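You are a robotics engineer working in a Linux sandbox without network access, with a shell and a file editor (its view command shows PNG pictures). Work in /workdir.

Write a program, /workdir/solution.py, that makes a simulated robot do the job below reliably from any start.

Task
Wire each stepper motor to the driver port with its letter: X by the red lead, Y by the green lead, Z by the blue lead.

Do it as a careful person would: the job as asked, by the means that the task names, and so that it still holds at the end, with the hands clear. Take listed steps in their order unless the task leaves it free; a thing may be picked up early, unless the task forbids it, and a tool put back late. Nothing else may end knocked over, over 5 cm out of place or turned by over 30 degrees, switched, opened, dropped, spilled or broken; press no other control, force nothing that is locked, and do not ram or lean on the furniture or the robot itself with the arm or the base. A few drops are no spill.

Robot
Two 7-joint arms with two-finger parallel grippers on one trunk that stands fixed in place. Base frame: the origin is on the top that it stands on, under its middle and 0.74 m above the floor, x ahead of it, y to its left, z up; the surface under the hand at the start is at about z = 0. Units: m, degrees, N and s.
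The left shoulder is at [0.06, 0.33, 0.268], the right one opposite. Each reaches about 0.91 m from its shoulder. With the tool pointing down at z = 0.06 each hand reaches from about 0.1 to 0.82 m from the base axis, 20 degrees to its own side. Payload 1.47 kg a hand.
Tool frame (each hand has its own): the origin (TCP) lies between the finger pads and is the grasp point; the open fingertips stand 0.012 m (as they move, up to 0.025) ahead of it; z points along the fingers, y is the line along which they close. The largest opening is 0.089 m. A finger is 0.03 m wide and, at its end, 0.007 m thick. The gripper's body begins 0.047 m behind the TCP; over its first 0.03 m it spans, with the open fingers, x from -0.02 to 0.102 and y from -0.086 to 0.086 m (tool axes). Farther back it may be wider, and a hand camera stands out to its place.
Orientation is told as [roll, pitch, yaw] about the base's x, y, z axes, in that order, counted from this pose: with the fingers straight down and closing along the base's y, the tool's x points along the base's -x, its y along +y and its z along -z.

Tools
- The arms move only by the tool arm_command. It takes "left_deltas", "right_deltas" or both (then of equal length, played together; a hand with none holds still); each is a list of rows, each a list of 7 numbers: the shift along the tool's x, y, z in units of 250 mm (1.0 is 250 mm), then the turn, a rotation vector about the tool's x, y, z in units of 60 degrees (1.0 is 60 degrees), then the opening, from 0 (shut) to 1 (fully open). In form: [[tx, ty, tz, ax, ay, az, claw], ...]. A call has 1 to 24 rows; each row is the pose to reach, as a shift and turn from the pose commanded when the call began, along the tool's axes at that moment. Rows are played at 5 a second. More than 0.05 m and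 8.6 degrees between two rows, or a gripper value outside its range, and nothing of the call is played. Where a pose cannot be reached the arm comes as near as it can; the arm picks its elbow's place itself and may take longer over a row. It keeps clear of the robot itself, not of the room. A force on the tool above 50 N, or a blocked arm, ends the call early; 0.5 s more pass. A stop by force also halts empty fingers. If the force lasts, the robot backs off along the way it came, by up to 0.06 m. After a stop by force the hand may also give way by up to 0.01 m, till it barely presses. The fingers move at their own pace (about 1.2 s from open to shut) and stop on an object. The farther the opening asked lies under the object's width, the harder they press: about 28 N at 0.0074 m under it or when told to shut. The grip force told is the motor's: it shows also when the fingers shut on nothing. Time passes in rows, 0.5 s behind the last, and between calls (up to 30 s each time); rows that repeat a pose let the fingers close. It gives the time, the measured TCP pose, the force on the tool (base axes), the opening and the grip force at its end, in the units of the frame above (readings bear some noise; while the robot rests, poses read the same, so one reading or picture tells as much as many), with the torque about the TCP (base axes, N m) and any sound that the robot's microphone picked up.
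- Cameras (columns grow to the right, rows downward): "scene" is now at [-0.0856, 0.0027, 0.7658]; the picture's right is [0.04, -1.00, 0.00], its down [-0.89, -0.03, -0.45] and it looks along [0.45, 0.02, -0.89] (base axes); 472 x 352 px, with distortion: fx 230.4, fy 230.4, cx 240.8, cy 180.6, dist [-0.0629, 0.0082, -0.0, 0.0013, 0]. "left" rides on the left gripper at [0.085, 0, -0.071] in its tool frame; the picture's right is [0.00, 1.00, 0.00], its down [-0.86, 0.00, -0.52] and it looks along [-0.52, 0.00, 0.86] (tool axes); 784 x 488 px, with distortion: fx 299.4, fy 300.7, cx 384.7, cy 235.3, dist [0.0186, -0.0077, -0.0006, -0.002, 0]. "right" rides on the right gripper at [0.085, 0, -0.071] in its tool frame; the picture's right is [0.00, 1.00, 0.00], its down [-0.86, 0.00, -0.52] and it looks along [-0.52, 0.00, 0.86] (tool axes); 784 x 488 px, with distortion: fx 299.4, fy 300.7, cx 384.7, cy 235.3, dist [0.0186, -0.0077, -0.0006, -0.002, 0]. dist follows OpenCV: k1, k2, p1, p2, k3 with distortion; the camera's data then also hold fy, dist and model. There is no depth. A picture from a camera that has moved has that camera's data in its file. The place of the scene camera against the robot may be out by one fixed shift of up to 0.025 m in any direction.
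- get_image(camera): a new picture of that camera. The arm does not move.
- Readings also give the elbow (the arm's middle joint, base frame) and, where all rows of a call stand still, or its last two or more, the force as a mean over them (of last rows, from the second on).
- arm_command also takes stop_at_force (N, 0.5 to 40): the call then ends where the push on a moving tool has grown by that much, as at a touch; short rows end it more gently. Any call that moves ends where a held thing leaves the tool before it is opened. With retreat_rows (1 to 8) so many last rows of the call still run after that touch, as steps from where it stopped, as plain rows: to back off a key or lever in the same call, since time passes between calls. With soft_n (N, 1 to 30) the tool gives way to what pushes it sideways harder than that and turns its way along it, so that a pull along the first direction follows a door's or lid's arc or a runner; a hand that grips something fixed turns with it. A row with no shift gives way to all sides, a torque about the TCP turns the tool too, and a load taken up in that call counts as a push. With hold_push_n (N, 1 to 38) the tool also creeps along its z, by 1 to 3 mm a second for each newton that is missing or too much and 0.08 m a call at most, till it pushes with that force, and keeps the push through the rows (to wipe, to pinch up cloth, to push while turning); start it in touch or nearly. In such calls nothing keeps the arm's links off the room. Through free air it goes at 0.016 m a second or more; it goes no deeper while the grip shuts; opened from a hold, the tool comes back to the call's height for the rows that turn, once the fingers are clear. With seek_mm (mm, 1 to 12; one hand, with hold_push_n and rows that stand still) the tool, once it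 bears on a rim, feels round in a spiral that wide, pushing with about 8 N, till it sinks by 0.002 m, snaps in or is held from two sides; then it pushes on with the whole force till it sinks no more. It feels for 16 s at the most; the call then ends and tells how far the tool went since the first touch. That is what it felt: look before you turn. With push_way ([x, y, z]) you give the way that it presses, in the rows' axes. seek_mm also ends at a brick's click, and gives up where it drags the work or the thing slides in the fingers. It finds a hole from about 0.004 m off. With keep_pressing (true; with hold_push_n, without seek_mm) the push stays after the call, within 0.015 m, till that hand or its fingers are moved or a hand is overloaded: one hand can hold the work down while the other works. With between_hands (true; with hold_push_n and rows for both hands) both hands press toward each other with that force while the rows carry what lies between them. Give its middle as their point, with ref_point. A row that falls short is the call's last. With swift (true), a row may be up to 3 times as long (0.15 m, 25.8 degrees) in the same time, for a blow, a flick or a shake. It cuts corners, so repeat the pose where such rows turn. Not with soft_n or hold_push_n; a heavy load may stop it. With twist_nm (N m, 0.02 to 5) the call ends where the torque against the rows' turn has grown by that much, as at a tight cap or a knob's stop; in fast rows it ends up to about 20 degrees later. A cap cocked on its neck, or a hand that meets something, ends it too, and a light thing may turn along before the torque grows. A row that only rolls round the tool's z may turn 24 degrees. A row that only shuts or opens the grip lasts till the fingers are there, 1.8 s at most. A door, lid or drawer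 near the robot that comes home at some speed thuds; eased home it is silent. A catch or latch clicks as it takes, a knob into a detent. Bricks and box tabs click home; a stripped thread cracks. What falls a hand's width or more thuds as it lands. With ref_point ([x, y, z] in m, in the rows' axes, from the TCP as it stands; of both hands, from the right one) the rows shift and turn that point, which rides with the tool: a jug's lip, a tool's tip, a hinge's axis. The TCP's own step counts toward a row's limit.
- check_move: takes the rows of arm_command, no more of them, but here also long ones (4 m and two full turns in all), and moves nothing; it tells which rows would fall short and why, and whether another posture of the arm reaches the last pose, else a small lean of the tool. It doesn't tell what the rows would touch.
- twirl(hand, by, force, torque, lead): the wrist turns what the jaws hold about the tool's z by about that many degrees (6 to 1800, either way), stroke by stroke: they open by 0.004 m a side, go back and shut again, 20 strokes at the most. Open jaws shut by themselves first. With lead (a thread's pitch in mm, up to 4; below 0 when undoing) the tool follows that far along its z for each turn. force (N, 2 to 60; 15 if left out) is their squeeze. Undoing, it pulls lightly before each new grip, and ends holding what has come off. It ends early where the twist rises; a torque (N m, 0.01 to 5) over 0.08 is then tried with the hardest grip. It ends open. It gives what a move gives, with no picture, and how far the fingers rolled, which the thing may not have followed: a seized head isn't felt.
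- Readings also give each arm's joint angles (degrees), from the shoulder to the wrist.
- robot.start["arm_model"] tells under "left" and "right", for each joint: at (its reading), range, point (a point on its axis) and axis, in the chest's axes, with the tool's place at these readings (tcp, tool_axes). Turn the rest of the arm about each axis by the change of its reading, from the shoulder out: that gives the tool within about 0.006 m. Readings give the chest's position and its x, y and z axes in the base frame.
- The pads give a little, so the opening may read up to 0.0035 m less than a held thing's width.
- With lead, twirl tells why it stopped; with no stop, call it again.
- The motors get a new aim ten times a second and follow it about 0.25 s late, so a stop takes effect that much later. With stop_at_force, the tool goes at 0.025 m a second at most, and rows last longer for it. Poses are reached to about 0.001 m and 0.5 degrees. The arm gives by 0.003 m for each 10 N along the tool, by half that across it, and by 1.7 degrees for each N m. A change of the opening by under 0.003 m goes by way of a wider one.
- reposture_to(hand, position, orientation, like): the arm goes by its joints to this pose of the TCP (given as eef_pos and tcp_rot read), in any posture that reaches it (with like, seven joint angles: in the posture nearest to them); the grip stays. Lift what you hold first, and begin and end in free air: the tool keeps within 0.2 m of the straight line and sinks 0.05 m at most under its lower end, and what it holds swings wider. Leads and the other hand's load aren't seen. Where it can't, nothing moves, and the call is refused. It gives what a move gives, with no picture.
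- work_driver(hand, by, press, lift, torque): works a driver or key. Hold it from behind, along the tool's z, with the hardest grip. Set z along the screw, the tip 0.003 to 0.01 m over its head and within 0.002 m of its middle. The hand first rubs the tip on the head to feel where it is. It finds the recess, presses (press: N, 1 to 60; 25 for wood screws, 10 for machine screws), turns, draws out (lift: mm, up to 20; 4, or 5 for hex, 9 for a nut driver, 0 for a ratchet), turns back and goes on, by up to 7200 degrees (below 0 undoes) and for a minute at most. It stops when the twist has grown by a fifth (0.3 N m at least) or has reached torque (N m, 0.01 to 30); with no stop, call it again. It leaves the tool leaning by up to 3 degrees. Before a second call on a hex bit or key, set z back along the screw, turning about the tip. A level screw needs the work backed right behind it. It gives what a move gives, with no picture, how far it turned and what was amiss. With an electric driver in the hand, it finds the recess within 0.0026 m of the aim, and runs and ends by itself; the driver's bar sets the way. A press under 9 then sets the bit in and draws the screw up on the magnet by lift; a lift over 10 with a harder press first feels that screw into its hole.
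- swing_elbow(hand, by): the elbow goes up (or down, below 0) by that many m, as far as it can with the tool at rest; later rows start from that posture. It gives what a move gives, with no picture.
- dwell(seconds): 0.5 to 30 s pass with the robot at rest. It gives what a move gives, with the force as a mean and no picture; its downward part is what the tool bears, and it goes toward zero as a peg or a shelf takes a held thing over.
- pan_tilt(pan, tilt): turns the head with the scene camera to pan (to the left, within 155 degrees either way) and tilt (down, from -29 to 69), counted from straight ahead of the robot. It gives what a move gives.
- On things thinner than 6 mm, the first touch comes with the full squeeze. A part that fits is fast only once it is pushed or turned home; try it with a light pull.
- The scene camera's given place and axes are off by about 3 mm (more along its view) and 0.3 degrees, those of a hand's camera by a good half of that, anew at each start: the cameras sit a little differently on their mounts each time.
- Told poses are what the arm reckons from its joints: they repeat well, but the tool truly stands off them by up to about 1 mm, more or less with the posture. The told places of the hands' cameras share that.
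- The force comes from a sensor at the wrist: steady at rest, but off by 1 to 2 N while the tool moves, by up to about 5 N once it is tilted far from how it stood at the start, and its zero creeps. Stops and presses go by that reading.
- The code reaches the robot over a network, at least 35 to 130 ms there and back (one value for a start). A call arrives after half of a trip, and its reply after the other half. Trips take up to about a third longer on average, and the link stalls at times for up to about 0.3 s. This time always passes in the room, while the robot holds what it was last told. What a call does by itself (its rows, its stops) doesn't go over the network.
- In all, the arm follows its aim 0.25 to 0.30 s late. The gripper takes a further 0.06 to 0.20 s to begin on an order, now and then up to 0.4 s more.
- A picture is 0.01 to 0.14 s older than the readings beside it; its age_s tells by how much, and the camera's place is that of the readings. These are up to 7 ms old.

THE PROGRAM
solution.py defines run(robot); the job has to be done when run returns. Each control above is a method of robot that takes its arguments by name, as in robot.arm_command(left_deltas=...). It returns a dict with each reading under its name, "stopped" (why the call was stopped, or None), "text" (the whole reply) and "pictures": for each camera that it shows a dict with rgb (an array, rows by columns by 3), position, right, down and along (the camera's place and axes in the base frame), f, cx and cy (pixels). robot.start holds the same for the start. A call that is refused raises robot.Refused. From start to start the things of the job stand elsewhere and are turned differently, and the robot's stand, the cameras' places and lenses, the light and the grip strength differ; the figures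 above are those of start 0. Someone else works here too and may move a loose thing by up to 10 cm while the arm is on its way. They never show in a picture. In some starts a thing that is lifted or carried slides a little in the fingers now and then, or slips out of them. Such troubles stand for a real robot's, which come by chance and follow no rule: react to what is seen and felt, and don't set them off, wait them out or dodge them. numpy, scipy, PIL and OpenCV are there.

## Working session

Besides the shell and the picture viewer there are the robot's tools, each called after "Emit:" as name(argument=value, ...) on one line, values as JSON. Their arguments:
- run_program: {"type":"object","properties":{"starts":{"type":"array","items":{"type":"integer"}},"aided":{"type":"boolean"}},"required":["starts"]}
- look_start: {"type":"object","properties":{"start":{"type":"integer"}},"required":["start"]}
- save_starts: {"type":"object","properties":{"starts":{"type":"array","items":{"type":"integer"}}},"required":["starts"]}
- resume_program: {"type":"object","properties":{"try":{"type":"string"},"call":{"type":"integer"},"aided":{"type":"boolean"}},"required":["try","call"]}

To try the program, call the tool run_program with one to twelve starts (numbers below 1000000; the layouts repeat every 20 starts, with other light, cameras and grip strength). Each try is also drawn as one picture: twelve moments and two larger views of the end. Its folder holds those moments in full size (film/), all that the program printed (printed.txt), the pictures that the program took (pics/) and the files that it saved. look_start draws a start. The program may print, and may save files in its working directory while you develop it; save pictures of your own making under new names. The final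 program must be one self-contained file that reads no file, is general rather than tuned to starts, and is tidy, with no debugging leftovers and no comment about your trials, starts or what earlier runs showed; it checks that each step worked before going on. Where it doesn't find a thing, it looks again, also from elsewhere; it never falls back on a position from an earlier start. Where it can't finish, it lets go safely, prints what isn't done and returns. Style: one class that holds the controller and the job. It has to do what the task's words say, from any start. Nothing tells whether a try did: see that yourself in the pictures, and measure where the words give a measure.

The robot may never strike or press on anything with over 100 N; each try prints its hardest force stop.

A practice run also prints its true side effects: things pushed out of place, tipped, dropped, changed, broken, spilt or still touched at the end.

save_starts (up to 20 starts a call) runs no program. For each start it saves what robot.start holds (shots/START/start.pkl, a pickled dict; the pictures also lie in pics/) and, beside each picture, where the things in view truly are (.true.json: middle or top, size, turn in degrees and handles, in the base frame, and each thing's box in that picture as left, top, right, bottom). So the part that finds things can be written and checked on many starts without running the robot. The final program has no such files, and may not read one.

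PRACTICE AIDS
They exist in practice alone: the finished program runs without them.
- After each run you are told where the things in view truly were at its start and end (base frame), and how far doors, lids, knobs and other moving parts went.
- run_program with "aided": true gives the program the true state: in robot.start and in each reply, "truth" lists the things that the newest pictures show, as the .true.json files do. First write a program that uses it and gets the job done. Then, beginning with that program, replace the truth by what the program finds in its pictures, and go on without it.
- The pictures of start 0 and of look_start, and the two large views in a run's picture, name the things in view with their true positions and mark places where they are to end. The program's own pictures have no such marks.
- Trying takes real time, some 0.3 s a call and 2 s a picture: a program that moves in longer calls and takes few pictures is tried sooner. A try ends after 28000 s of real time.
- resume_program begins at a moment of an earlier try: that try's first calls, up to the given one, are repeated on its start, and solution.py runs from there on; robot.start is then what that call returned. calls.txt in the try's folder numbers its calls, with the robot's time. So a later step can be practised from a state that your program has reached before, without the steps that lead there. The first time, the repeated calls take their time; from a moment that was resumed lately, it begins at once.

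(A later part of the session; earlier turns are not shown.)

```bash
cd /workdir; ls; ls dev; wc -l dev/*.py; cat dev/vision.py
```

```text
dev
pics
runs
shots
solution.py
start0
view
arm.py
base.py
cam.py
data.py
exp1.py
exp2.py
exp3.py
kin.py
mont.py
pk.py
sheet.py
t1.py
t2.py
t3.py
t4.py
t5.py
t6.py
t7.py
t8.py
t9.py
vision.py
   62 dev/arm.py
   31 dev/base.py
   20 dev/cam.py
   21 dev/data.py
  140 dev/exp1.py
  150 dev/exp2.py
  139 dev/exp3.py
   24 dev/kin.py
   12 dev/mont.py
    8 dev/pk.py
    9 dev/sheet.py
   19 dev/t1.py
   19 dev/t2.py
    9 dev/t3.py
   20 dev/t4.py
   23 dev/t5.py
   28 dev/t6.py
   27 dev/t7.py
   17 dev/t8.py
   25 dev/t9.py
  292 dev/vision.py
 1095 total
import itertools
from types import SimpleNamespace

import cv2
import numpy as np
from scipy.ndimage import map_coordinates
from scipy.optimize import least_squares
from scipy.spatial.transform import Rotation

UP = np.array([0.0, 0.0, 1.0])
DOWNWARD = np.diag([-1.0, 1.0, -1.0])


def unit(v):
    return v / np.linalg.norm(v, axis=-1, keepdims=True)


def turn(vector):
    return cv2.Rodrigues(np.asarray(vector, float))[0]


def tool_axes(yaw, pitch=0.0, roll=0.0):
    return Rotation.from_euler("xyz", [roll, pitch, yaw], degrees=True).as_matrix() @ DOWNWARD


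def make_view(picture, shift=0.0):
    u, _, vt = np.linalg.svd(np.array([picture["right"], picture["down"], picture["along"]]).T)
    lens = np.array([[picture["f"], 0, picture["cx"]], [0, picture.get("fy", picture["f"]), picture["cy"]], [0, 0, 1]])
    rgb = np.asarray(picture["rgb"], np.float32)
    return SimpleNamespace(rgb=rgb, grey=rgb.mean(axis=2), at=np.array(picture["position"]) + shift, axes=u @ vt,
                           lens=lens, dist=np.array(picture.get("dist", [0.0] * 5), float), masks={})


def project(view, points):
    local = (np.asarray(points, float) - view.at) @ view.axes
    depth = np.maximum(local[..., 2], 1e-3)
    x, y = np.clip(local[..., 0] / depth, -1.8, 1.8), np.clip(local[..., 1] / depth, -1.3, 1.3)
    k1, k2, p1, p2, k3 = view.dist
    r2 = x * x + y * y
    gain = 1 + r2 * (k1 + r2 * (k2 + r2 * k3))
    u = x * gain + 2 * p1 * x * y + p2 * (r2 + 2 * x * x)
    v = y * gain + p1 * (r2 + 2 * y * y) + 2 * p2 * x * y
    return np.stack([view.lens[0, 0] * u + view.lens[0, 2], view.lens[1, 1] * v + view.lens[1, 2]], axis=-1)


def sample(image, pixels, outside=0.0):
    return map_coordinates(image, [pixels[..., 1], pixels[..., 0]], order=1, cval=outside)


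STROKES = {
    "X": [[(-5.3, -2.2), (5.3, 2.2)], [(-5.3, 2.2), (5.3, -2.2)]],
    "Y": [[(-5.3, -2.2), (1.0, 0.0), (-5.3, 2.2)], [(1.0, 0.0), (5.3, 0.0)]],
    "Z": [[(-5.3, -1.8), (-5.3, 1.9), (5.3, -1.9), (5.3, 1.9)]],
    "E": [[(-5.3, 1.8), (-5.3, -1.6), (5.3, -1.6), (5.3, 1.8)], [(0.0, -1.6), (0.0, 1.2)]],
}
BOXES = {
    "motor": SimpleNamespace(letters="XYZ", pitch=0.126, top=0.0385, label=0.0153, setback=0.023),
    "driver": SimpleNamespace(letters="XYZE", pitch=0.042, top=0.0345, label=0.0165, setback=0.0294),
}


def level(yaw):
    """The level unit vectors ahead and to the left for a yaw in degrees."""
    c, s = np.cos(np.radians(yaw)), np.sin(np.radians(yaw))
    return np.array([c, s, 0.0]), np.array([-s, c, 0.0])


def top_view(view, centre, yaw, half, cell):
    """The picture redrawn on the level plane through centre, and the place of each of its cells."""
    ahead, left = level(yaw)
    rows, columns = (np.arange(-round(h / cell), round(h / cell) + 1) * cell for h in half)
    places = centre + rows[:, None, None] * ahead + columns[None, :, None] * left
    pixels = project(view, places).astype(np.float32)
    return cv2.remap(view.rgb, pixels[..., 0], pixels[..., 1], cv2.INTER_LINEAR), places


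def label_pattern(letter, size, cell, yaw=0.0):
    """A light square with a dark letter on a dark ground, as a top view shows it."""
    fine, count = 8, 2 * round(0.0105 / cell) + 1
    canvas = np.zeros((count * fine, count * fine), np.uint8)
    spin = turn([0, 0, np.radians(yaw)])[:2, :2]

    def pixels(points):
        return np.int32(np.round((np.array(points) @ spin.T * size / 16.5 / cell * fine + (count * fine - 1) / 2)[:, ::-1]))

    cv2.fillPoly(canvas, [pixels([(-8.25, -8.25), (-8.25, 8.25), (8.25, 8.25), (8.25, -8.25)])], 255)
    cv2.polylines(canvas, [pixels(s) for s in STROKES[letter]], False, 0, round(0.13 * size / cell * fine))
    small = cv2.resize(canvas.astype(np.float32), (count, count), interpolation=cv2.INTER_AREA)
    return cv2.GaussianBlur(small, (0, 0), 0.0005 / cell)


def likeness(image, pattern):
    edge = len(pattern) // 2
    return np.pad(cv2.matchTemplate(image, pattern, cv2.TM_CCOEFF_NORMED), edge)


def find_label(view, box, place, yaw, reach=0.005):
    """The label within reach of place: its middle, how well it matches, and how like each letter it is."""
    cell = 0.0005
    image, places = top_view(view, place, yaw, (reach + 0.011,) * 2, cell)
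    red = np.ascontiguousarray(image[..., 0])
    patterns = {letter: label_pattern(letter, box.label, cell) for letter in box.letters}
    score = np.max([likeness(red, pattern) for pattern in patterns.values()], axis=0)
    i, j = np.unravel_index(np.argmax(score), score.shape)
    if score[i, j] <= 0:
        return SimpleNamespace(place=place, score=0.0, letters=dict.fromkeys(box.letters, 0.0))
    shift = [(c - a) / (2 * (2 * b - a - c) + 1e-9) for a, b, c in (score[i - 1:i + 2, j], score[i, j - 1:j + 2])]
    letters = {letter: float(likeness(red, pattern[8:-8, 11:-11])[i - 1:i + 2, j - 1:j + 2].max())
               for letter, pattern in patterns.items()}
    return SimpleNamespace(place=places[i, j] + cell * np.dot(shift, level(yaw)), score=float(score[i, j]), letters=letters)


def find_row(view, box):
    """The row of labels on the rig or on the driver: its yaw and the place of each letter, or None."""
    cell, count = 0.001, len(box.letters)
    image, places = top_view(view, np.array([0.27, 0.06, box.top]), 0.0, (0.21, 0.33), cell)
    red = image[..., 0] + np.random.default_rng(0).normal(0, 1, image.shape[:2]).astype(np.float32)
    slots = (np.arange(count) - (count - 1) / 2) * box.pitch
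    best = (0.0,)
    for coarse in range(-27, 28, 9):
        score = np.max([likeness(red, label_pattern(c, box.label, cell, coarse)) for c in box.letters], axis=0)
        score = cv2.dilate(np.maximum(score, 0) ** 2, np.ones((3, 3)))
        for yaw in np.arange(coarse - 4.0, coarse + 5.0):
            steps = np.round(slots[:, None] * level(yaw)[1][:2] / cell).astype(int)
            total = sum(np.roll(score, -step, axis=(0, 1)) for step in steps)
            if total.max() > best[0]:
                best = (total.max(), yaw, places[np.unravel_index(np.argmax(total), total.shape)])
    if len(best) == 1:
        return None
    _, yaw, middle = best
    labels = [find_label(view, box, middle + slot * level(yaw)[1], yaw) for slot in slots]
    scores = np.array([label.score for label in labels])
    readings = sorted((sum(label.letters[c] for label, c in zip(labels, order)), order)
                      for order in itertools.permutations(box.letters))
    if np.sum(scores > 0.72) < count - 1 or readings[-1][0] - readings[-2][0] < 0.12:
        return None
    along, middle = np.polyfit(slots, [label.place for label in labels], 1, w=np.maximum(scores - 0.65, 1e-3))
    if abs(np.linalg.norm(along) - 1) > 0.03:
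        return None
    return SimpleNamespace(yaw=np.degrees(np.arctan2(-along[0], along[1])), middle=middle, score=scores.mean(), margin=readings[-1][0] - readings[-2][0],
                           labels={c: middle + slot * along for c, slot in zip(readings[-1][1], slots)})


def finger_outline(gap):
    """Points on the outline of the open fingers in the tool frame, and beside each a point just outside."""
    edges = [((0.015, 0.0032, 0.011), (0.015, 0.006, 0.011), (0, 0, 1)),
             ((0.011, 0.0, 0.0109), (-0.009, 0.0, 0.0109), (0, -1, 1)),
             ((-0.0144, 0.0, 0.008), (-0.0144, 0.0, -0.008), (-1, -1, 0)),
             ((0.015, 0.0077, 0.0105), (0.015, 0.0077, 0.001), (1, 1, 0))]
    ends = np.array([[a, b] for a, b, _ in edges]) + [0, gap / 2, 0]
    outward = np.array([o for *_, o in edges], float)
    return np.concatenate([ends, ends * [1, -1, 1]]), np.concatenate([outward, outward * [1, -1, 1]])


def camera_shift(picture, place, axes, gap):
    """How far the hand's camera truly sits off its told place, in tool axes, judged by the open fingers."""
    view = make_view(picture)
    image = cv2.GaussianBlur(view.grey, (0, 0), 0.6)
    ends, outward = finger_outline(gap)
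    points = np.linspace(ends[:, 0], ends[:, 1], 8, axis=1)

    def pixels(local, shift):
        return project(view, place + (local - shift) @ axes.T)

    tangent = unit(pixels(ends[:, 1], 0) - pixels(ends[:, 0], 0))
    normal = tangent[:, ::-1] * [1, -1]
    normal *= np.sign(np.sum(normal * (pixels(ends[:, 0] + 1e-3 * outward, 0) - pixels(ends[:, 0], 0)), axis=1))[:, None]
    shift = np.zeros(3)
    for reach in (14.0, 5.0, 2.5):
        steps = np.arange(-reach - 1, reach + 1.01, 0.1)
        start = pixels(points, shift)
        profile = sample(image, start[:, :, None] + steps[:, None] * normal[:, None, None]).mean(axis=1)
        rise = profile[:, 20:] - profile[:, :-20]
        if reach > 3:
            rise /= profile[:, :-20] + 20
        offset = steps[10:-10][np.argmax(rise, axis=1)]

        def misfit(trial):
            return np.einsum("epi,ei->e", pixels(points, trial) - start, normal) / 8 - offset

        fit = least_squares(misfit, shift, loss="soft_l1", f_scale=0.5, x_scale=1e-3)
        shift = fit.x
    return shift, fit.fun


def block(back, front, wide, high):
    return np.array(list(itertools.product((back, front), (-wide / 2, wide / 2), (-high / 2, high / 2))))


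def sleeve(*rings):
    around = np.linspace(0, 2 * np.pi, 8, endpoint=False)
    return np.array([[at, radius * np.cos(a), radius * np.sin(a)] for at, radius in rings for a in around])


# A plug's frame lies in the front face of its body: x toward the metal tip, y across its wide side.
BODY = block(-0.023, 0.0, 0.0146, 0.0126)
TIP = block(0.0, 0.0135, 0.012, 0.008)
RELIEF = sleeve((-0.023, 0.0056), (-0.034, 0.0031))


def colour_mask(view, colour):
    """For each pixel, from 0 to 1, how surely it shows the lead of that colour."""
    if colour not in view.masks:
        red, green, blue = cv2.GaussianBlur(view.rgb, (0, 0), 0.6).transpose(2, 0, 1)
        excess = {"red": 0.45 * np.minimum(red - 2 * green + blue, red - blue),
                  "green": green - np.maximum(red, blue),
                  "blue": blue - green - 0.5 * np.abs(green - red)}[colour]
        view.masks[colour] = np.clip((excess / (red + green + blue + 12) - 0.035) / 0.06, 0, 1)
    return view.masks[colour]


def outline_distance(corners, pixels):
    """The signed distance of pixels from the convex outline of the corners, below 0 inside."""
    hull = corners[cv2.convexHull(corners.astype(np.float32), returnPoints=False)[:, 0]]
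    normals = unit(np.roll(hull, -1, axis=0) - hull + 1e-9)[:, ::-1] * [1, -1]
    return np.max(normals @ pixels.T - np.sum(normals * hull, axis=1)[:, None], axis=0)


def plug_distance(view, place, axes, pixels):
    body, relief, tip = (outline_distance(project(view, place + part @ axes.T), pixels) for part in (BODY, RELIEF, TIP))
    if (view.at - place) @ axes[:, 0] > 0:
        body = np.maximum(body, -tip)
    return np.minimum(body, relief)


def fit_plug(views, colour, place, axes, margin=7):
    """Shifts and turns a plug till its outline matches the colour in all views."""
    windows = []
    for view in views:
        corners = project(view, place + np.vstack([BODY, RELIEF[:8]]) @ axes.T)
        region = np.zeros(view.grey.shape, np.uint8)
        cv2.fillConvexPoly(region, cv2.convexHull(np.int32(corners)), 1)
        rows, columns = np.nonzero(cv2.dilate(region, np.ones((2 * margin + 1,) * 2, np.uint8)))
        windows.append((view, np.column_stack([columns, rows]).astype(float), colour_mask(view, colour)[rows, columns]))
    middle = place - 0.0115 * axes[:, 0]

    def pose(change):
        turned = axes @ turn(change[3:] / 10)
        return middle + change[:3] / 1000 + 0.0115 * turned[:, 0], turned

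    def misfit(change, blur):
        return np.concatenate([np.clip(0.5 - plug_distance(view, *pose(change), pixels) / blur, 0, 1) - seen
                               for view, pixels, seen in windows] + [0.01 * change])

    change = np.full(6, 0.1)
    for blur in (4.0, 2.0):
        fit = least_squares(misfit, change, args=(blur,), method="lm", max_nfev=90, ftol=1e-3)
        change = fit.x
    place, axes = pose(change)
    return SimpleNamespace(place=place, axes=axes, misfit=2 * fit.cost / (1 + sum(seen.sum() for *_, seen in windows)))


def thick_spots(views, colour, low, high):
    """Places between the corners low and high at which the lead is as thick as a plug in all views."""
    depths = [cv2.distanceTransform(np.uint8(colour_mask(v, colour) > 0.5), cv2.DIST_L2, 5) for v in views]
    first = views[0]
    rows, columns = np.nonzero((depths[0] >= 2.5) & (depths[0] >= cv2.dilate(depths[0], np.ones((3, 3))) - 0.5))
    if not len(rows):
        return []
    pixels = np.column_stack([columns, rows]).astype(float)[::1 + len(rows) // 1500]
    flat = cv2.undistortPoints(pixels[:, None], first.lens, first.dist)[:, 0]
    rays = np.column_stack([flat, np.ones(len(flat))]) @ first.axes.T
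    points = (first.at + rays[:, None] * np.arange(0.08, 0.6, 0.002)[:, None]).reshape(-1, 3)
    points = points[np.all((points > low) & (points < high), axis=1)]
    radii = np.array([sample(d, project(v, points)) * ((points - v.at) @ v.axes[:, 2]) / v.lens[0, 0]
                      for v, d in zip(views, depths)])
    radius = np.where(radii.max(axis=0) < 0.014, radii.min(axis=0), 0)
    spots = []
    while len(spots) < 5 and radius.max(initial=0) > 0.0046:
        near = np.linalg.norm(points - points[np.argmax(radius)], axis=1) < 0.022
        spots.append(points[near & (radius > 0.85 * radius.max())].mean(axis=0))
        radius[near] = 0
    return spots


def find_plugs(views, colour, low, high):
    """The plugs of that colour between the corners low and high, the best match first."""
    ways = unit(np.random.default_rng(0).normal(size=(1500, 3)))
    steps = np.array([-22, -18, -10, -7, 7, 10, 14, 18, 22, 26, 30]) / 1000
    plugs = []
    for spot in thick_spots(views, colour, low, high):
        points = spot - ways[:, None] * steps[:, None]
        seen = np.mean([sample(colour_mask(v, colour), project(v, points)) for v in views], axis=0)
        score = seen @ np.where(steps < -0.015, -1.0, 1.0)
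        way = unit(ways[score > score.max() - 0.15].mean(axis=0))
        across = unit(np.cross(UP + [0.01, 0, 0], way))
        axes = np.column_stack([way, across, np.cross(way, across)])
        rough = fit_plug(views, colour, spot + 0.0115 * way, axes)
        fits = [fit_plug(views, colour, rough.place, rough.axes @ turn([roll, 0, 0]), 4) for roll in np.radians([0, 45, 90, 135])]
        plugs.append(min(fits, key=lambda plug: plug.misfit))
    plugs.sort(key=lambda plug: plug.misfit)
    return [p for i, p in enumerate(plugs) if p.misfit < 0.12 and all(np.linalg.norm(p.place - q.place) > 0.026 for q in plugs[:i])]
```

```bash
cd /workdir; cat dev/arm.py; cat dev/exp1.py; cat dev/exp2.py
```

```text
def between(start, end, step=0.04, angle=8.0):
    """Evenly spaced poses on the straight way from one pose to another, without the first."""
    spin = cv2.Rodrigues(start[1].T @ end[1])[0][:, 0]
    count = max(1, math.ceil(np.linalg.norm(end[0] - start[0]) / step), math.ceil(np.degrees(np.linalg.norm(spin)) / angle))
    return [(start[0] + (end[0] - start[0]) * k / count, start[1] @ turn(spin * k / count)) for k in range(1, count + 1)]


def make_arm(model, chest, chest_axes):
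    return SimpleNamespace(at=np.array(model["at"]), limits=np.array(model["range"]).T,
                           points=chest + np.array(model["point"]) @ chest_axes, axes=unit(np.array(model["axis"]) @ chest_axes),
                           tcp=chest + np.array(model["tcp"]) @ chest_axes, tool=(np.array(model["tool_axes"]) @ chest_axes).T)


def arm_frames(arm, joints):
    """The tool's place and axes, and a point and the direction of each joint's axis."""
    spin, shift, points, axes = np.eye(3), np.zeros(3), [], []
    for point, axis, change in zip(arm.points, arm.axes, np.radians(joints - arm.at)):
        points.append(spin @ point + shift)
        axes.append(spin @ axis)
        spin = spin @ turn(axis * change)
        shift = points[-1] - spin @ point
    return spin @ arm.tcp + shift, spin @ arm.tool, np.array(points), np.array(axes)


def solve_arm(arm, pose, joints, rounds=8):
    """Joint angles near the given ones that bring the tool to the pose, or None."""
    for _ in range(rounds):
        place, tool, points, axes = arm_frames(arm, joints)
        error = np.concatenate([pose[0] - place, 0.3 * cv2.Rodrigues(pose[1] @ tool.T)[0][:, 0]])
        if np.linalg.norm(error) < 0.002:
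            return joints
        jacobian = np.vstack([np.cross(axes, place - points).T, 0.3 * axes.T])
        change = jacobian.T @ np.linalg.solve(jacobian @ jacobian.T + 1e-4 * np.eye(6), error)
        joints = np.clip(joints + np.degrees(change) * min(1.0, 0.4 / np.abs(change).max()), *arm.limits)
    return None


def comfort(arm, joints):
    """Degrees to spare before a joint's end, a stretched arm, a straight wrist or a low elbow."""
    ends = min(np.min(joints - arm.limits[0]), np.min(arm.limits[1] - joints))
    return min(ends, joints[3] - 25, joints[5] - 12, 78 - abs(joints[1]))


def best_posture(arm, way):
    """The posture at the first pose from which the arm follows the whole way with the most to spare."""
    poses = [pose for leg in itertools.pairwise(way) for pose in between(*leg, 0.07, 20.0)]
    offset = way[0][0] - arm.points[0]
    bearing = np.degrees(np.arctan2(offset[1], offset[0])) * arm.axes[0, 2]
    best = (0.0, None)
    for swivel, wrist in itertools.product((0, 25, 50, 75, 100, -30), (-120, 0, 120)):
        start = joints = solve_arm(arm, way[0], np.array([bearing - swivel, 35, swivel, 110, 0, 80, wrist], float), 40)
        spare = 0.0 if start is None else comfort(arm, start)
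        for pose in poses:
            if spare <= best[0]:
                break
            joints = solve_arm(arm, pose, joints)
            spare = 0.0 if joints is None else min(spare, comfort(arm, joints))
        if spare > best[0]:
            best = (spare, start)
    return best


import pickle
PARK = {"left": (0.36, 0.46, 0.33), "right": (0.38, -0.40, 0.33)}
LETTER = {"red": "X", "green": "Y", "blue": "Z"}
np.set_printoptions(precision=4, suppress=True, linewidth=200)


class Job:
    def __init__(self, robot):
        self.robot, self.state = robot, robot.start
        self.opening = {"left": 1.0, "right": 1.0}
        self.logf = open("log.txt", "w")
        self.shift = {h: camera_shift(robot.start["pictures"][h], *self.pose(h), self.state[h + "_finger_gap"])[0] for h in PARK}
        self.n = 0

    def log(self, *a):
        print(*a, file=self.logf, flush=True)

    def pose(self, hand):
        roll, pitch, yaw = self.state[hand + "_tcp_rot"]
        return np.array(self.state[hand + "_eef_pos"]), tool_axes(yaw, pitch, roll)

    def row(self, hand, place, axes):
        here, frame = self.pose(hand)
        spin = Rotation.from_matrix(frame.T @ axes).as_rotvec(degrees=True)
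        return [float(v) for v in (*(frame.T @ (place - here) / 0.25), *(spin / 60), self.opening[hand])]

    def move(self, hand, place, axes=None, opening=None, step=0.04, **options):
        place = np.array(place, float)
        axes = self.pose(hand)[1] if axes is None else axes
        if opening is not None:
            self.opening[hand] = opening
        while True:
            whole = np.array(self.row(hand, place, axes))
            count = int(max(1, np.ceil(np.linalg.norm(whole[:3]) * 0.25 / step), np.ceil(np.linalg.norm(whole[3:6]) * 60 / 8)))
            rows = [[*map(float, whole[:6] * k / count), self.opening[hand]] for k in range(1, min(count, 24) + 1)]
            self.state = self.robot.arm_command(**{hand + "_deltas": rows}, **options)
            if count <= 24 or self.state["stopped"]:
                break
        s = self.state; p, R = self.pose(hand)
        self.log("  move", hand[0], place, "err", ((p - place) * 1000).round(1), round(Rotation.from_matrix(R.T @ axes).magnitude() * 57.3, 1), (s["stopped"] or "")[:70], "F", s[hand + "_ft_force"], "gap", s[hand + "_finger_gap"], np.int32(s[hand + "_joint angles"]), s.get("heard") or "", "t", s["t"])

    def look(self, hand, name):
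        r = self.robot.get_image(camera=hand)
        self.truth = r["truth"]
        self.n += 1
        pickle.dump(dict(r, state={k: v for k, v in self.state.items() if k != "pictures"}, shift=self.shift), open(f"{self.n:02d}_{name}.pkl", "wb"))
        return make_view(r["pictures"][hand], self.pose(hand)[1] @ self.shift[hand]) if hand != "scene" else None

    def camera_to(self, hand, target, distance, axes):
        along = axes @ [-0.517, 0, 0.856]
        self.move(hand, np.array(target) - distance * along - axes @ [0.085, 0, -0.071], axes)

    def park(self, hand):
        self.move(hand, PARK[hand], tool_axes(0))

    def survey(self, hand):
        self.camera_to(hand, (0.31, 0.07, 0.0), 0.36, tool_axes(0, 31))
        view = self.look(hand, "survey")
        for k, b in BOXES.items():
            r = find_row(view, b)
            if r is not None:
                self.rows[k] = r

    def plugs(self, colour):
        self.look("scene", "scene")
        return [t for t in self.truth if t["name"] == colour + " plug"]

    def end(self, colour, kind, first):
        box, row = BOXES[kind], self.rows[kind]
        ahead, left = level(row.yaw)
        port = row.labels[LETTER[colour]] - box.setback * ahead
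        plugs = self.plugs(colour)
        self.log("==", colour, kind, port, [(t["centre"], t["yaw"], t["tilt"], t["foot_top_z"]) for t in plugs])
        plugs = [t for t in plugs if 45 < t["tilt"] < 135]
        if not plugs:
            return False
        if colour == "green":
            t = max(plugs, key=lambda t: t["centre"][0])
        else:
            t = max(plugs, key=lambda t: np.linalg.norm(t["centre"] - port))
        heading = (t["yaw"] + 90 + 180) % 360 - 180
        a = level(heading)[0]
        grasp = np.array(t["centre"]) + a * (0.0065 - 0.0235) + UP * 0.0215
        Rg, Ri = tool_axes(heading, -10), tool_axes(row.yaw, 80)
        seat = port + 0.0215 * ahead + UP * 0.0245
        way = [(grasp + UP * 0.16, Rg), (grasp, Rg), (grasp + UP * 0.12, Rg), (seat + UP * 0.09 + ahead * 0.03, Ri), (seat, Ri)]
        hands = ["left", "right"] if colour == "blue" or (colour == "red" and heading > 10) else ["right", "left"]
        for hand in hands:
            c = self.robot.check_move(**{hand + "_deltas": [self.row(hand, *w) for w in way]})
            self.log(hand, heading, {k: v for k, v in c.items() if k not in ("truth",)})
        hand = hands[0]
        other = hands[1]
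        self.move(hand, *way[0], opening=0.36)
        self.move(hand, grasp + UP * 0.06, Rg); self.look(hand, colour + "_pre")
        self.move(hand, grasp + UP * 0.01, Rg)
        self.move(hand, grasp, Rg, stop_at_force=6)
        self.move(hand, grasp, Rg, opening=0.0)
        self.look(hand, colour + "_held")
        self.move(hand, *way[2], step=0.02)
        self.move(hand, *way[3], step=0.02)
        self.look(hand, colour + "_hov0")
        self.move(hand, seat + UP * 0.055, Ri, step=0.02)
        view = self.look(hand, colour + "_hov1")
        spot, score = find_label(view, box, LETTER[colour], row.labels[LETTER[colour]], row.yaw)
        self.log("label", (spot - row.labels[LETTER[colour]]) * 1000, score)
        self.move(hand, seat + UP * 0.016, Ri, step=0.02)
        self.look(hand, colour + "_hov2")
        self.log([(t["centre"], t["yaw"], t["tilt"]) for t in self.truth if t["name"] == colour + " plug"], "port", port)
        self.move(hand, seat + UP * 0.016, Ri, step=0.02)
        self.state = self.robot.arm_command(**{hand + "_deltas": [[0.0] * 7] * 3}, hold_push_n=16, seek_mm=4, push_way=[float(v) for v in Ri.T @ -UP])
        s = self.state
        self.log("push", (self.pose(hand)[0] - seat) * 1000, s[hand + "_ft_force"], s.get("heard"), s["stopped"], s["t"])
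        self.look(hand, colour + "_in")
        self.log([(t["centre"], t["yaw"], t["tilt"]) for t in self.truth if t["name"] == colour + " plug"])
        self.move(hand, self.pose(hand)[0] + UP * 0.003, Ri)
        self.move(hand, self.pose(hand)[0], opening=0.28)
        self.move(hand, seat + ahead * 0.09 + UP * 0.01, Ri, step=0.02)
        self.look(hand, colour + "_out")
        self.move(hand, seat + ahead * 0.16 + UP * 0.16, tool_axes(0, 40), step=0.03, opening=1.0)
        self.survey(hand)
        self.park(hand)
        return True

    def run(self):
        self.rows = {}
        self.park("left")
        self.survey("right")
        self.park("right")
        for colour, kind, first in ORDER:
            if not self.end(colour, kind, first):
                break


ORDER = [("blue", "motor", 1), ("blue", "driver", 0), ("green", "motor", 1), ("green", "driver", 0), ("red", "driver", 1), ("red", "motor", 0)]


def run(robot):
    Job(robot).run()


import pickle
PARK = {"left": (0.36, 0.46, 0.33), "right": (0.38, -0.40, 0.33)}
LETTER = {"red": "X", "green": "Y", "blue": "Z"}
np.set_printoptions(precision=4, suppress=True, linewidth=200)


class Job:
    def __init__(self, robot):
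        self.robot, self.state = robot, robot.start
        self.opening = {"left": 1.0, "right": 1.0}
        self.logf = open("log.txt", "w")
        self.shift = {h: camera_shift(robot.start["pictures"][h], *self.pose(h), self.state[h + "_finger_gap"])[0] for h in PARK}
        self.n = 0

    def log(self, *a):
        print(*a, file=self.logf, flush=True)

    def pose(self, hand):
        roll, pitch, yaw = self.state[hand + "_tcp_rot"]
        return np.array(self.state[hand + "_eef_pos"]), tool_axes(yaw, pitch, roll)

    def row(self, hand, place, axes):
        here, frame = self.pose(hand)
        spin = Rotation.from_matrix(frame.T @ axes).as_rotvec(degrees=True)
        return [float(v) for v in (*(frame.T @ (place - here) / 0.25), *(spin / 60), self.opening[hand])]

    def move(self, hand, place, axes=None, opening=None, step=0.04, **options):
        place = np.array(place, float)
        axes = self.pose(hand)[1] if axes is None else axes
        if opening is not None:
            self.opening[hand] = opening
        while True:
            whole = np.array(self.row(hand, place, axes))
            count = int(max(1, np.ceil(np.linalg.norm(whole[:3]) * 0.25 / step), np.ceil(np.linalg.norm(whole[3:6]) * 60 / 8)))
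            rows = [[*map(float, whole[:6] * k / count), self.opening[hand]] for k in range(1, min(count, 24) + 1)]
            self.state = self.robot.arm_command(**{hand + "_deltas": rows}, **options)
            if count <= 24 or self.state["stopped"]:
                break
        s = self.state; p, R = self.pose(hand)
        self.log("  move", hand[0], place, "err", ((p - place) * 1000).round(1), round(Rotation.from_matrix(R.T @ axes).magnitude() * 57.3, 1), (s["stopped"] or "")[:70], "F", s[hand + "_ft_force"], "gap", s[hand + "_finger_gap"], np.int32(s[hand + "_joint angles"]), s.get("heard") or "", "t", s["t"])

    def look(self, hand, name):
        r = self.robot.get_image(camera=hand)
        self.truth = r["truth"]
        self.n += 1
        pickle.dump(dict(r, state={k: v for k, v in self.state.items() if k != "pictures"}, shift=self.shift), open(f"{self.n:02d}_{name}.pkl", "wb"))
        return make_view(r["pictures"][hand], self.pose(hand)[1] @ self.shift[hand]) if hand != "scene" else None

    def camera_to(self, hand, target, distance, axes):
        along = axes @ [-0.517, 0, 0.856]
        self.move(hand, np.array(target) - distance * along - axes @ [0.085, 0, -0.071], axes)

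    def park(self, hand):
        self.move(hand, PARK[hand], tool_axes(0))

    def survey(self, hand):
        self.camera_to(hand, (0.31, 0.07, 0.0), 0.36, tool_axes(0, 31))
        view = self.look(hand, "survey")
        for k, b in BOXES.items():
            r = find_row(view, b)
            if r is not None:
                self.rows[k] = r

    def plugs(self, colour):
        self.look("scene", "scene")
        return [t for t in self.truth if t["name"] == colour + " plug"]

    def end(self, colour, kind, first):
        box, row = BOXES[kind], self.rows[kind]
        ahead, left = level(row.yaw)
        port = row.labels[LETTER[colour]] - box.setback * ahead
        plugs = self.plugs(colour)
        self.log("==", colour, kind, port, [(t["centre"], t["yaw"], t["tilt"], t["foot_top_z"]) for t in plugs])
        plugs = [t for t in plugs if 45 < t["tilt"] < 135]
        if not plugs:
            return False
        if colour == "green":
            t = max(plugs, key=lambda t: t["centre"][0])
        else:
            t = max(plugs, key=lambda t: np.linalg.norm(t["centre"] - port))
        heading = (t["yaw"] + 90 + 180) % 360 - 180
        a = level(heading)[0]
        grasp = np.array(t["centre"]) + a * (0.0065 - 0.0235) + UP * 0.0215
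        Rg, Ri = tool_axes(heading, -10), tool_axes(row.yaw, 80)
        seat = port + 0.0215 * ahead + UP * 0.0245
        way = [(grasp + UP * 0.16, Rg), (grasp, Rg), (grasp + UP * 0.12, Rg), (seat + UP * 0.09 + ahead * 0.03, Ri), (seat, Ri)]
        hands = ["left", "right"] if colour == "blue" or (colour == "red" and heading > 10) else ["right", "left"]
        for hand in hands:
            c = self.robot.check_move(**{hand + "_deltas": [self.row(hand, *w) for w in way]})
            self.log(hand, heading, {k: v for k, v in c.items() if k not in ("truth",)})
        hand = hands[0]
        other = hands[1]
        self.move(hand, *way[0], opening=0.36)
        self.move(hand, grasp + UP * 0.06, Rg); self.look(hand, colour + "_pre")
        self.move(hand, grasp + UP * 0.01, Rg)
        self.move(hand, grasp, Rg, stop_at_force=6)
        self.move(hand, grasp, Rg, opening=0.0)
        self.look(hand, colour + "_held")
        self.move(hand, *way[2], step=0.02)
        self.move(hand, *way[3], step=0.02)
        self.look(hand, colour + "_hov0")
        self.move(hand, seat + UP * 0.055, Ri, step=0.02)
        view = self.look(hand, colour + "_hov1")
        spot, score = find_label(view, box, LETTER[colour], row.labels[LETTER[colour]], row.yaw)
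        self.log("label", (spot - row.labels[LETTER[colour]]) * 1000, score)
        self.move(hand, seat + UP * 0.016, Ri, step=0.02)
        self.look(hand, colour + "_hov2")
        self.log([(t["centre"], t["yaw"], t["tilt"]) for t in self.truth if t["name"] == colour + " plug"], "port", port)
        self.move(hand, seat + UP * 0.016, Ri, step=0.02)
        self.state = self.robot.arm_command(**{hand + "_deltas": [[0.0] * 7] * 3}, hold_push_n=16, seek_mm=4, push_way=[float(v) for v in Ri.T @ -UP])
        s = self.state
        self.log("push", (self.pose(hand)[0] - seat) * 1000, s[hand + "_ft_force"], s.get("heard"), s["stopped"], s["t"])
        self.look(hand, colour + "_in")
        self.log([(t["centre"], t["yaw"], t["tilt"]) for t in self.truth if t["name"] == colour + " plug"])
        self.move(hand, self.pose(hand)[0] + UP * 0.003, Ri)
        self.move(hand, self.pose(hand)[0], opening=0.28)
        self.move(hand, seat + ahead * 0.09 + UP * 0.01, Ri, step=0.02)
        self.look(hand, colour + "_out")
        self.move(hand, seat + ahead * 0.16 + UP * 0.16, tool_axes(0, 40), step=0.03, opening=1.0)
        self.survey(hand)
        self.park(hand)
        return True

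    def run(self):
        self.move("left", (0.40, 0.40, 0.33), tool_axes(20))
        colour, hand = "green", "right"
        t = max(self.plugs(colour), key=lambda t: t["centre"][0])
        heading = (t["yaw"] + 90 + 180) % 360 - 180
        grasp = np.array(t["centre"]) + level(heading)[0] * (0.0065 - 0.0235) + UP * 0.0215
        Rg = tool_axes(heading, -10)
        self.move(hand, grasp + UP * 0.16, Rg, opening=0.36)
        self.move(hand, grasp + UP * 0.01, Rg)
        self.move(hand, grasp, Rg)
        self.move(hand, grasp, Rg, opening=0.0)
        self.move(hand, grasp + UP * 0.2, Rg, step=0.02)
        self.move("left", (0.45, 0.28, 0.2), tool_axes(60, 80))
        for i, (p, R) in enumerate([((0.40, 0.0, 0.42), tool_axes(-90, -10)), ((0.40, 0.0, 0.42), tool_axes(-45, -10)), ((0.40, 0.0, 0.42), tool_axes(-30, 40)), ((0.36, -0.02, 0.40), tool_axes(-30, 80)), ((0.40, 0.0, 0.45), tool_axes(-90, -40))]):
            self.move(hand, p, R, step=0.02)
            for k in range(6):
                r = self.robot.get_image(camera="left")
                self.log(i, [(t["centre"], t["yaw"], t["tilt"]) for t in r["truth"] if t["name"] == colour + " plug"])
                self.robot.dwell(seconds=0.5)
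            self.look("left", f"hang{i}")
            self.look("scene", f"hang{i}")


def run(robot):
    Job(robot).run()
```

```bash
cd /workdir; cat dev/exp3.py; cat dev/t9.py; cat dev/data.py; cat dev/t3.py; cat dev/pk.py
```

```text
import pickle
PARK = {"left": (0.36, 0.46, 0.33), "right": (0.38, -0.40, 0.33)}
LETTER = {"red": "X", "green": "Y", "blue": "Z"}
np.set_printoptions(precision=4, suppress=True, linewidth=200)


class Job:
    def __init__(self, robot):
        self.robot, self.state = robot, robot.start
        self.opening = {"left": 1.0, "right": 1.0}
        self.logf = open("log.txt", "w")
        self.shift = {h: camera_shift(robot.start["pictures"][h], *self.pose(h), self.state[h + "_finger_gap"])[0] for h in PARK}
        self.n = 0

    def log(self, *a):
        print(*a, file=self.logf, flush=True)

    def pose(self, hand):
        roll, pitch, yaw = self.state[hand + "_tcp_rot"]
        return np.array(self.state[hand + "_eef_pos"]), tool_axes(yaw, pitch, roll)

    def row(self, hand, place, axes):
        here, frame = self.pose(hand)
        spin = Rotation.from_matrix(frame.T @ axes).as_rotvec(degrees=True)
        return [float(v) for v in (*(frame.T @ (place - here) / 0.25), *(spin / 60), self.opening[hand])]

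    def move(self, hand, place, axes=None, opening=None, step=0.04, **options):
        place = np.array(place, float)
        axes = self.pose(hand)[1] if axes is None else axes
        if opening is not None:
            self.opening[hand] = opening
        while True:
            whole = np.array(self.row(hand, place, axes))
            count = int(max(1, np.ceil(np.linalg.norm(whole[:3]) * 0.25 / step), np.ceil(np.linalg.norm(whole[3:6]) * 60 / 8)))
            rows = [[*map(float, whole[:6] * k / count), self.opening[hand]] for k in range(1, min(count, 24) + 1)]
            self.state = self.robot.arm_command(**{hand + "_deltas": rows}, **options)
            if count <= 24 or self.state["stopped"]:
                break
        s = self.state; p, R = self.pose(hand)
        self.log("  move", hand[0], place, "err", ((p - place) * 1000).round(1), round(Rotation.from_matrix(R.T @ axes).magnitude() * 57.3, 1), (s["stopped"] or "")[:70], "F", s[hand + "_ft_force"], "gap", s[hand + "_finger_gap"], np.int32(s[hand + "_joint angles"]), s.get("heard") or "", "t", s["t"])

    def look(self, hand, name):
        r = self.robot.get_image(camera=hand)
        self.truth = r["truth"]
        self.n += 1
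        pickle.dump(dict(r, state={k: v for k, v in self.state.items() if k != "pictures"}, shift=self.shift), open(f"{self.n:02d}_{name}.pkl", "wb"))
        return make_view(r["pictures"][hand], self.pose(hand)[1] @ self.shift[hand]) if hand != "scene" else None

    def camera_to(self, hand, target, distance, axes):
        along = axes @ [-0.517, 0, 0.856]
        self.move(hand, np.array(target) - distance * along - axes @ [0.085, 0, -0.071], axes)

    def park(self, hand):
        self.move(hand, PARK[hand], tool_axes(0))

    def survey(self, hand):
        self.camera_to(hand, (0.31, 0.07, 0.0), 0.36, tool_axes(0, 31))
        view = self.look(hand, "survey")
        for k, b in BOXES.items():
            r = find_row(view, b)
            if r is not None:
                self.rows[k] = r

    def plugs(self, colour):
        self.look("scene", "scene")
        return [t for t in self.truth if t["name"] == colour + " plug"]

    def end(self, colour, kind, first):
        box, row = BOXES[kind], self.rows[kind]
        ahead, left = level(row.yaw)
        port = row.labels[LETTER[colour]] - box.setback * ahead
        plugs = self.plugs(colour)
        self.log("==", colour, kind, port, [(t["centre"], t["yaw"], t["tilt"], t["foot_top_z"]) for t in plugs])
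        plugs = [t for t in plugs if 45 < t["tilt"] < 135]
        if not plugs:
            return False
        if colour == "green":
            t = max(plugs, key=lambda t: t["centre"][0])
        else:
            t = max(plugs, key=lambda t: np.linalg.norm(t["centre"] - port))
        heading = (t["yaw"] + 90 + 180) % 360 - 180
        a = level(heading)[0]
        grasp = np.array(t["centre"]) + a * (0.0065 - 0.0235) + UP * 0.0215
        Rg, Ri = tool_axes(heading, -10), tool_axes(row.yaw, 80)
        seat = port + 0.0215 * ahead + UP * 0.0245
        way = [(grasp + UP * 0.16, Rg), (grasp, Rg), (grasp + UP * 0.12, Rg), (seat + UP * 0.09 + ahead * 0.03, Ri), (seat, Ri)]
        hands = ["left", "right"] if colour == "blue" or (colour == "red" and heading > 10) else ["right", "left"]
        for hand in hands:
            c = self.robot.check_move(**{hand + "_deltas": [self.row(hand, *w) for w in way]})
            self.log(hand, heading, {k: v for k, v in c.items() if k not in ("truth",)})
        hand = hands[0]
        other = hands[1]
        self.move(hand, *way[0], opening=0.36)
        self.move(hand, grasp + UP * 0.06, Rg); self.look(hand, colour + "_pre")
        self.move(hand, grasp + UP * 0.01, Rg)
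        self.move(hand, grasp, Rg, stop_at_force=6)
        self.move(hand, grasp, Rg, opening=0.0)
        self.look(hand, colour + "_held")
        self.move(hand, *way[2], step=0.02)
        self.move(hand, *way[3], step=0.02)
        self.look(hand, colour + "_hov0")
        self.move(hand, seat + UP * 0.055, Ri, step=0.02)
        view = self.look(hand, colour + "_hov1")
        spot, score = find_label(view, box, LETTER[colour], row.labels[LETTER[colour]], row.yaw)
        self.log("label", (spot - row.labels[LETTER[colour]]) * 1000, score)
        self.move(hand, seat + UP * 0.016, Ri, step=0.02)
        self.look(hand, colour + "_hov2")
        self.log([(t["centre"], t["yaw"], t["tilt"]) for t in self.truth if t["name"] == colour + " plug"], "port", port)
        self.move(hand, seat + UP * 0.016, Ri, step=0.02)
        self.state = self.robot.arm_command(**{hand + "_deltas": [[0.0] * 7] * 3}, hold_push_n=16, seek_mm=4, push_way=[float(v) for v in Ri.T @ -UP])
        s = self.state
        self.log("push", (self.pose(hand)[0] - seat) * 1000, s[hand + "_ft_force"], s.get("heard"), s["stopped"], s["t"])
        self.look(hand, colour + "_in")
        self.log([(t["centre"], t["yaw"], t["tilt"]) for t in self.truth if t["name"] == colour + " plug"])
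        self.move(hand, self.pose(hand)[0] + UP * 0.003, Ri)
        self.move(hand, self.pose(hand)[0], opening=0.28)
        self.move(hand, seat + ahead * 0.09 + UP * 0.01, Ri, step=0.02)
        self.look(hand, colour + "_out")
        self.move(hand, seat + ahead * 0.16 + UP * 0.16, tool_axes(0, 40), step=0.03, opening=1.0)
        self.survey(hand)
        self.park(hand)
        return True

    def run(self):
        self.move("left", (0.42, 0.30, 0.33), tool_axes(40, 30))
        self.move("right", (0.40, -0.1, 0.12), tool_axes(0, 0), opening=0.36)
        self.camera_to("left", (0.40, -0.1, 0.22), 0.42, tool_axes(90, 111))
        self.look("left", "side")
        self.move("right", (0.40, -0.1, 0.12), tool_axes(-90, 0))
        self.look("left", "back")
        self.move("right", (0.40, -0.1, 0.12), opening=0.17)
        self.look("left", "back")
        self.log(self.robot.start["arm_model"])


def run(robot):
    Job(robot).run()
import math,time,pickle,json,glob,sys
exec(open('dev/vision.py').read()); exec(open('dev/arm.py').read())
np.set_printoptions(precision=0,suppress=True,linewidth=170)
r=pickle.load(open('shots/0/start.pkl','rb')); print([k for k in r])
arms={h:make_arm(r['arm_model'][h],np.array(r['chest position']),np.array(r['chest axes'])) for h in ('left','right')}
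S={'left':1,'right':-1}
P=lambda x,y,z,yaw,pitch:(np.array([x,y,z]),tool_axes(yaw,pitch))
def show(n,h,way):
    t=time.time(); s,q=best_posture(arms[h],way); print(n,h,round(s),q,None if q is None else arm_frames(arms[h],q)[2][3]*100,round(time.time()-t,2))
for h,s in S.items():
    show('park',h,[P(.36,.52*s,.38,50*s,0)])
    show('hang',h,[P(.41,.08+.07*s,.48,80*s,80)])
    for yaw in (50,75,100,125): show(f'take{yaw}',h,[P(.41,.08+.13*s,.28,yaw*s,60),P(.41,.08,.16,yaw*s,72),P(.38,.08+.1*s,.18,40*s,75)])
    for y in (-.04,.09,.22): show(f'motor{y}',h,[P(.38,.08+.1*s,.18,40*s,75),P(.24,y,.15,0,80),P(.21,y,.062,0,80),P(.26,y,.07,0,80),P(.34,y+.02*s,.14,25*s,55)])
    for y in (0,.09): show(f'driver{y}',h,[P(.38,.08+.1*s,.18,40*s,75),P(.34,y,.15,0,80),P(.31,y,.058,0,80),P(.36,y,.07,0,80),P(.42,y+.02*s,.14,25*s,55)])
for s in range(20):
    T=json.load(open(f'shots/{s}/pics/000_scene.true.json')); T=T if isinstance(T,list) else list(T.values())[0]; out=[]
    for col in ('red','green','blue'):
        for t in [t for t in T if t['name']==col+' plug']:
            hd=(t['yaw']+270)%360-180; g=np.array(t['centre'])-.017*level(hd)[0]+UP*.021; R=tool_axes(hd,-10); o=''
            for h,sd in S.items():
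                way=[(g+UP*.25,R),(g,R),(g+UP*.2,R),P(.41,.08+.07*sd,.48,80*sd,80),P(.38,.08+.1*sd,.18,40*sd,75)]
                o+=f' {h[0]}{best_posture(arms[h],way)[0]:2.0f}'
            out.append(f"{col[0]}{hd:4.0f}{o}")
    print(s,' | '.join(out))
import sys,glob,pickle,json; sys.path.insert(0,'dev')
from PIL import Image
import numpy as np
import vision as V
def pic(d,name):
    p=json.load(open(f'{d}/pics/{name}.json')); p['rgb']=np.array(Image.open(f'{d}/pics/{name}.png').convert('RGB')); return p
import re
def shifts(d):
    L=[l for l in open(d+'/printed.txt') if l.startswith('move')]; out={}
    for h in ('left','right'):
        l=[l for l in L if l.startswith('move '+h)][1 if h=='left' else 0]
        a,b=[np.array(x.split(),float) for x in re.findall(r'\[([^\]]*)\]',l)[:2]]
        p=pickle.load(open(f'{d}/{h}_over.pkl','rb'))['pictures'][h]; C=V.make_view(p).axes
        M=np.array([[0,1,0],[-.856,0,-.517],[-.517,0,.856]]).T
        R=C@np.linalg.inv(M)
        sh,f=V.camera_shift(p,a+b,R,.0888)
        out[h]=(R@sh)@C
    return out
def view(d,f,sh):
    h,p=list(pickle.load(open(f'{d}/{f}.pkl','rb'))['pictures'].items())[0]
    v=V.make_view(p); v.at=v.at+v.axes@sh[h]; return v
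from data import *
from vision import *
for d in sorted(glob.glob('runs/007_start*')):
    sh=shifts(d); out=[]
    for name in BOXES:
        for f in ('right_ports','left_ports','right_over','left_over'):
            r=find_row(view(d,f,sh),BOXES[name])
            out.append('none' if r is None else f"{''.join(r.labels)} {r.score:.2f} {r.margin:.2f}")
    print(d[-2:],' | '.join(out))
import sys,cv2,numpy as np,pickle
out=sys.argv[1]; cols=int(sys.argv[2]); k=float(sys.argv[3]); ims=[]
for f in sys.argv[4:]:
    r=pickle.load(open(f,'rb')); p=list(r['pictures'].values())[0]
    im=np.ascontiguousarray(cv2.resize(p['rgb'],None,fx=k,fy=k,interpolation=cv2.INTER_AREA)[:,:,::-1])
    cv2.putText(im,f[5:-4],(5,15),0,0.5,(0,255,255),1); ims.append(im)
while len(ims)%cols: ims.append(ims[0]*0)
cv2.imwrite(out,np.vstack([np.hstack(ims[i:i+cols]) for i in range(0,len(ims),cols)]))
```

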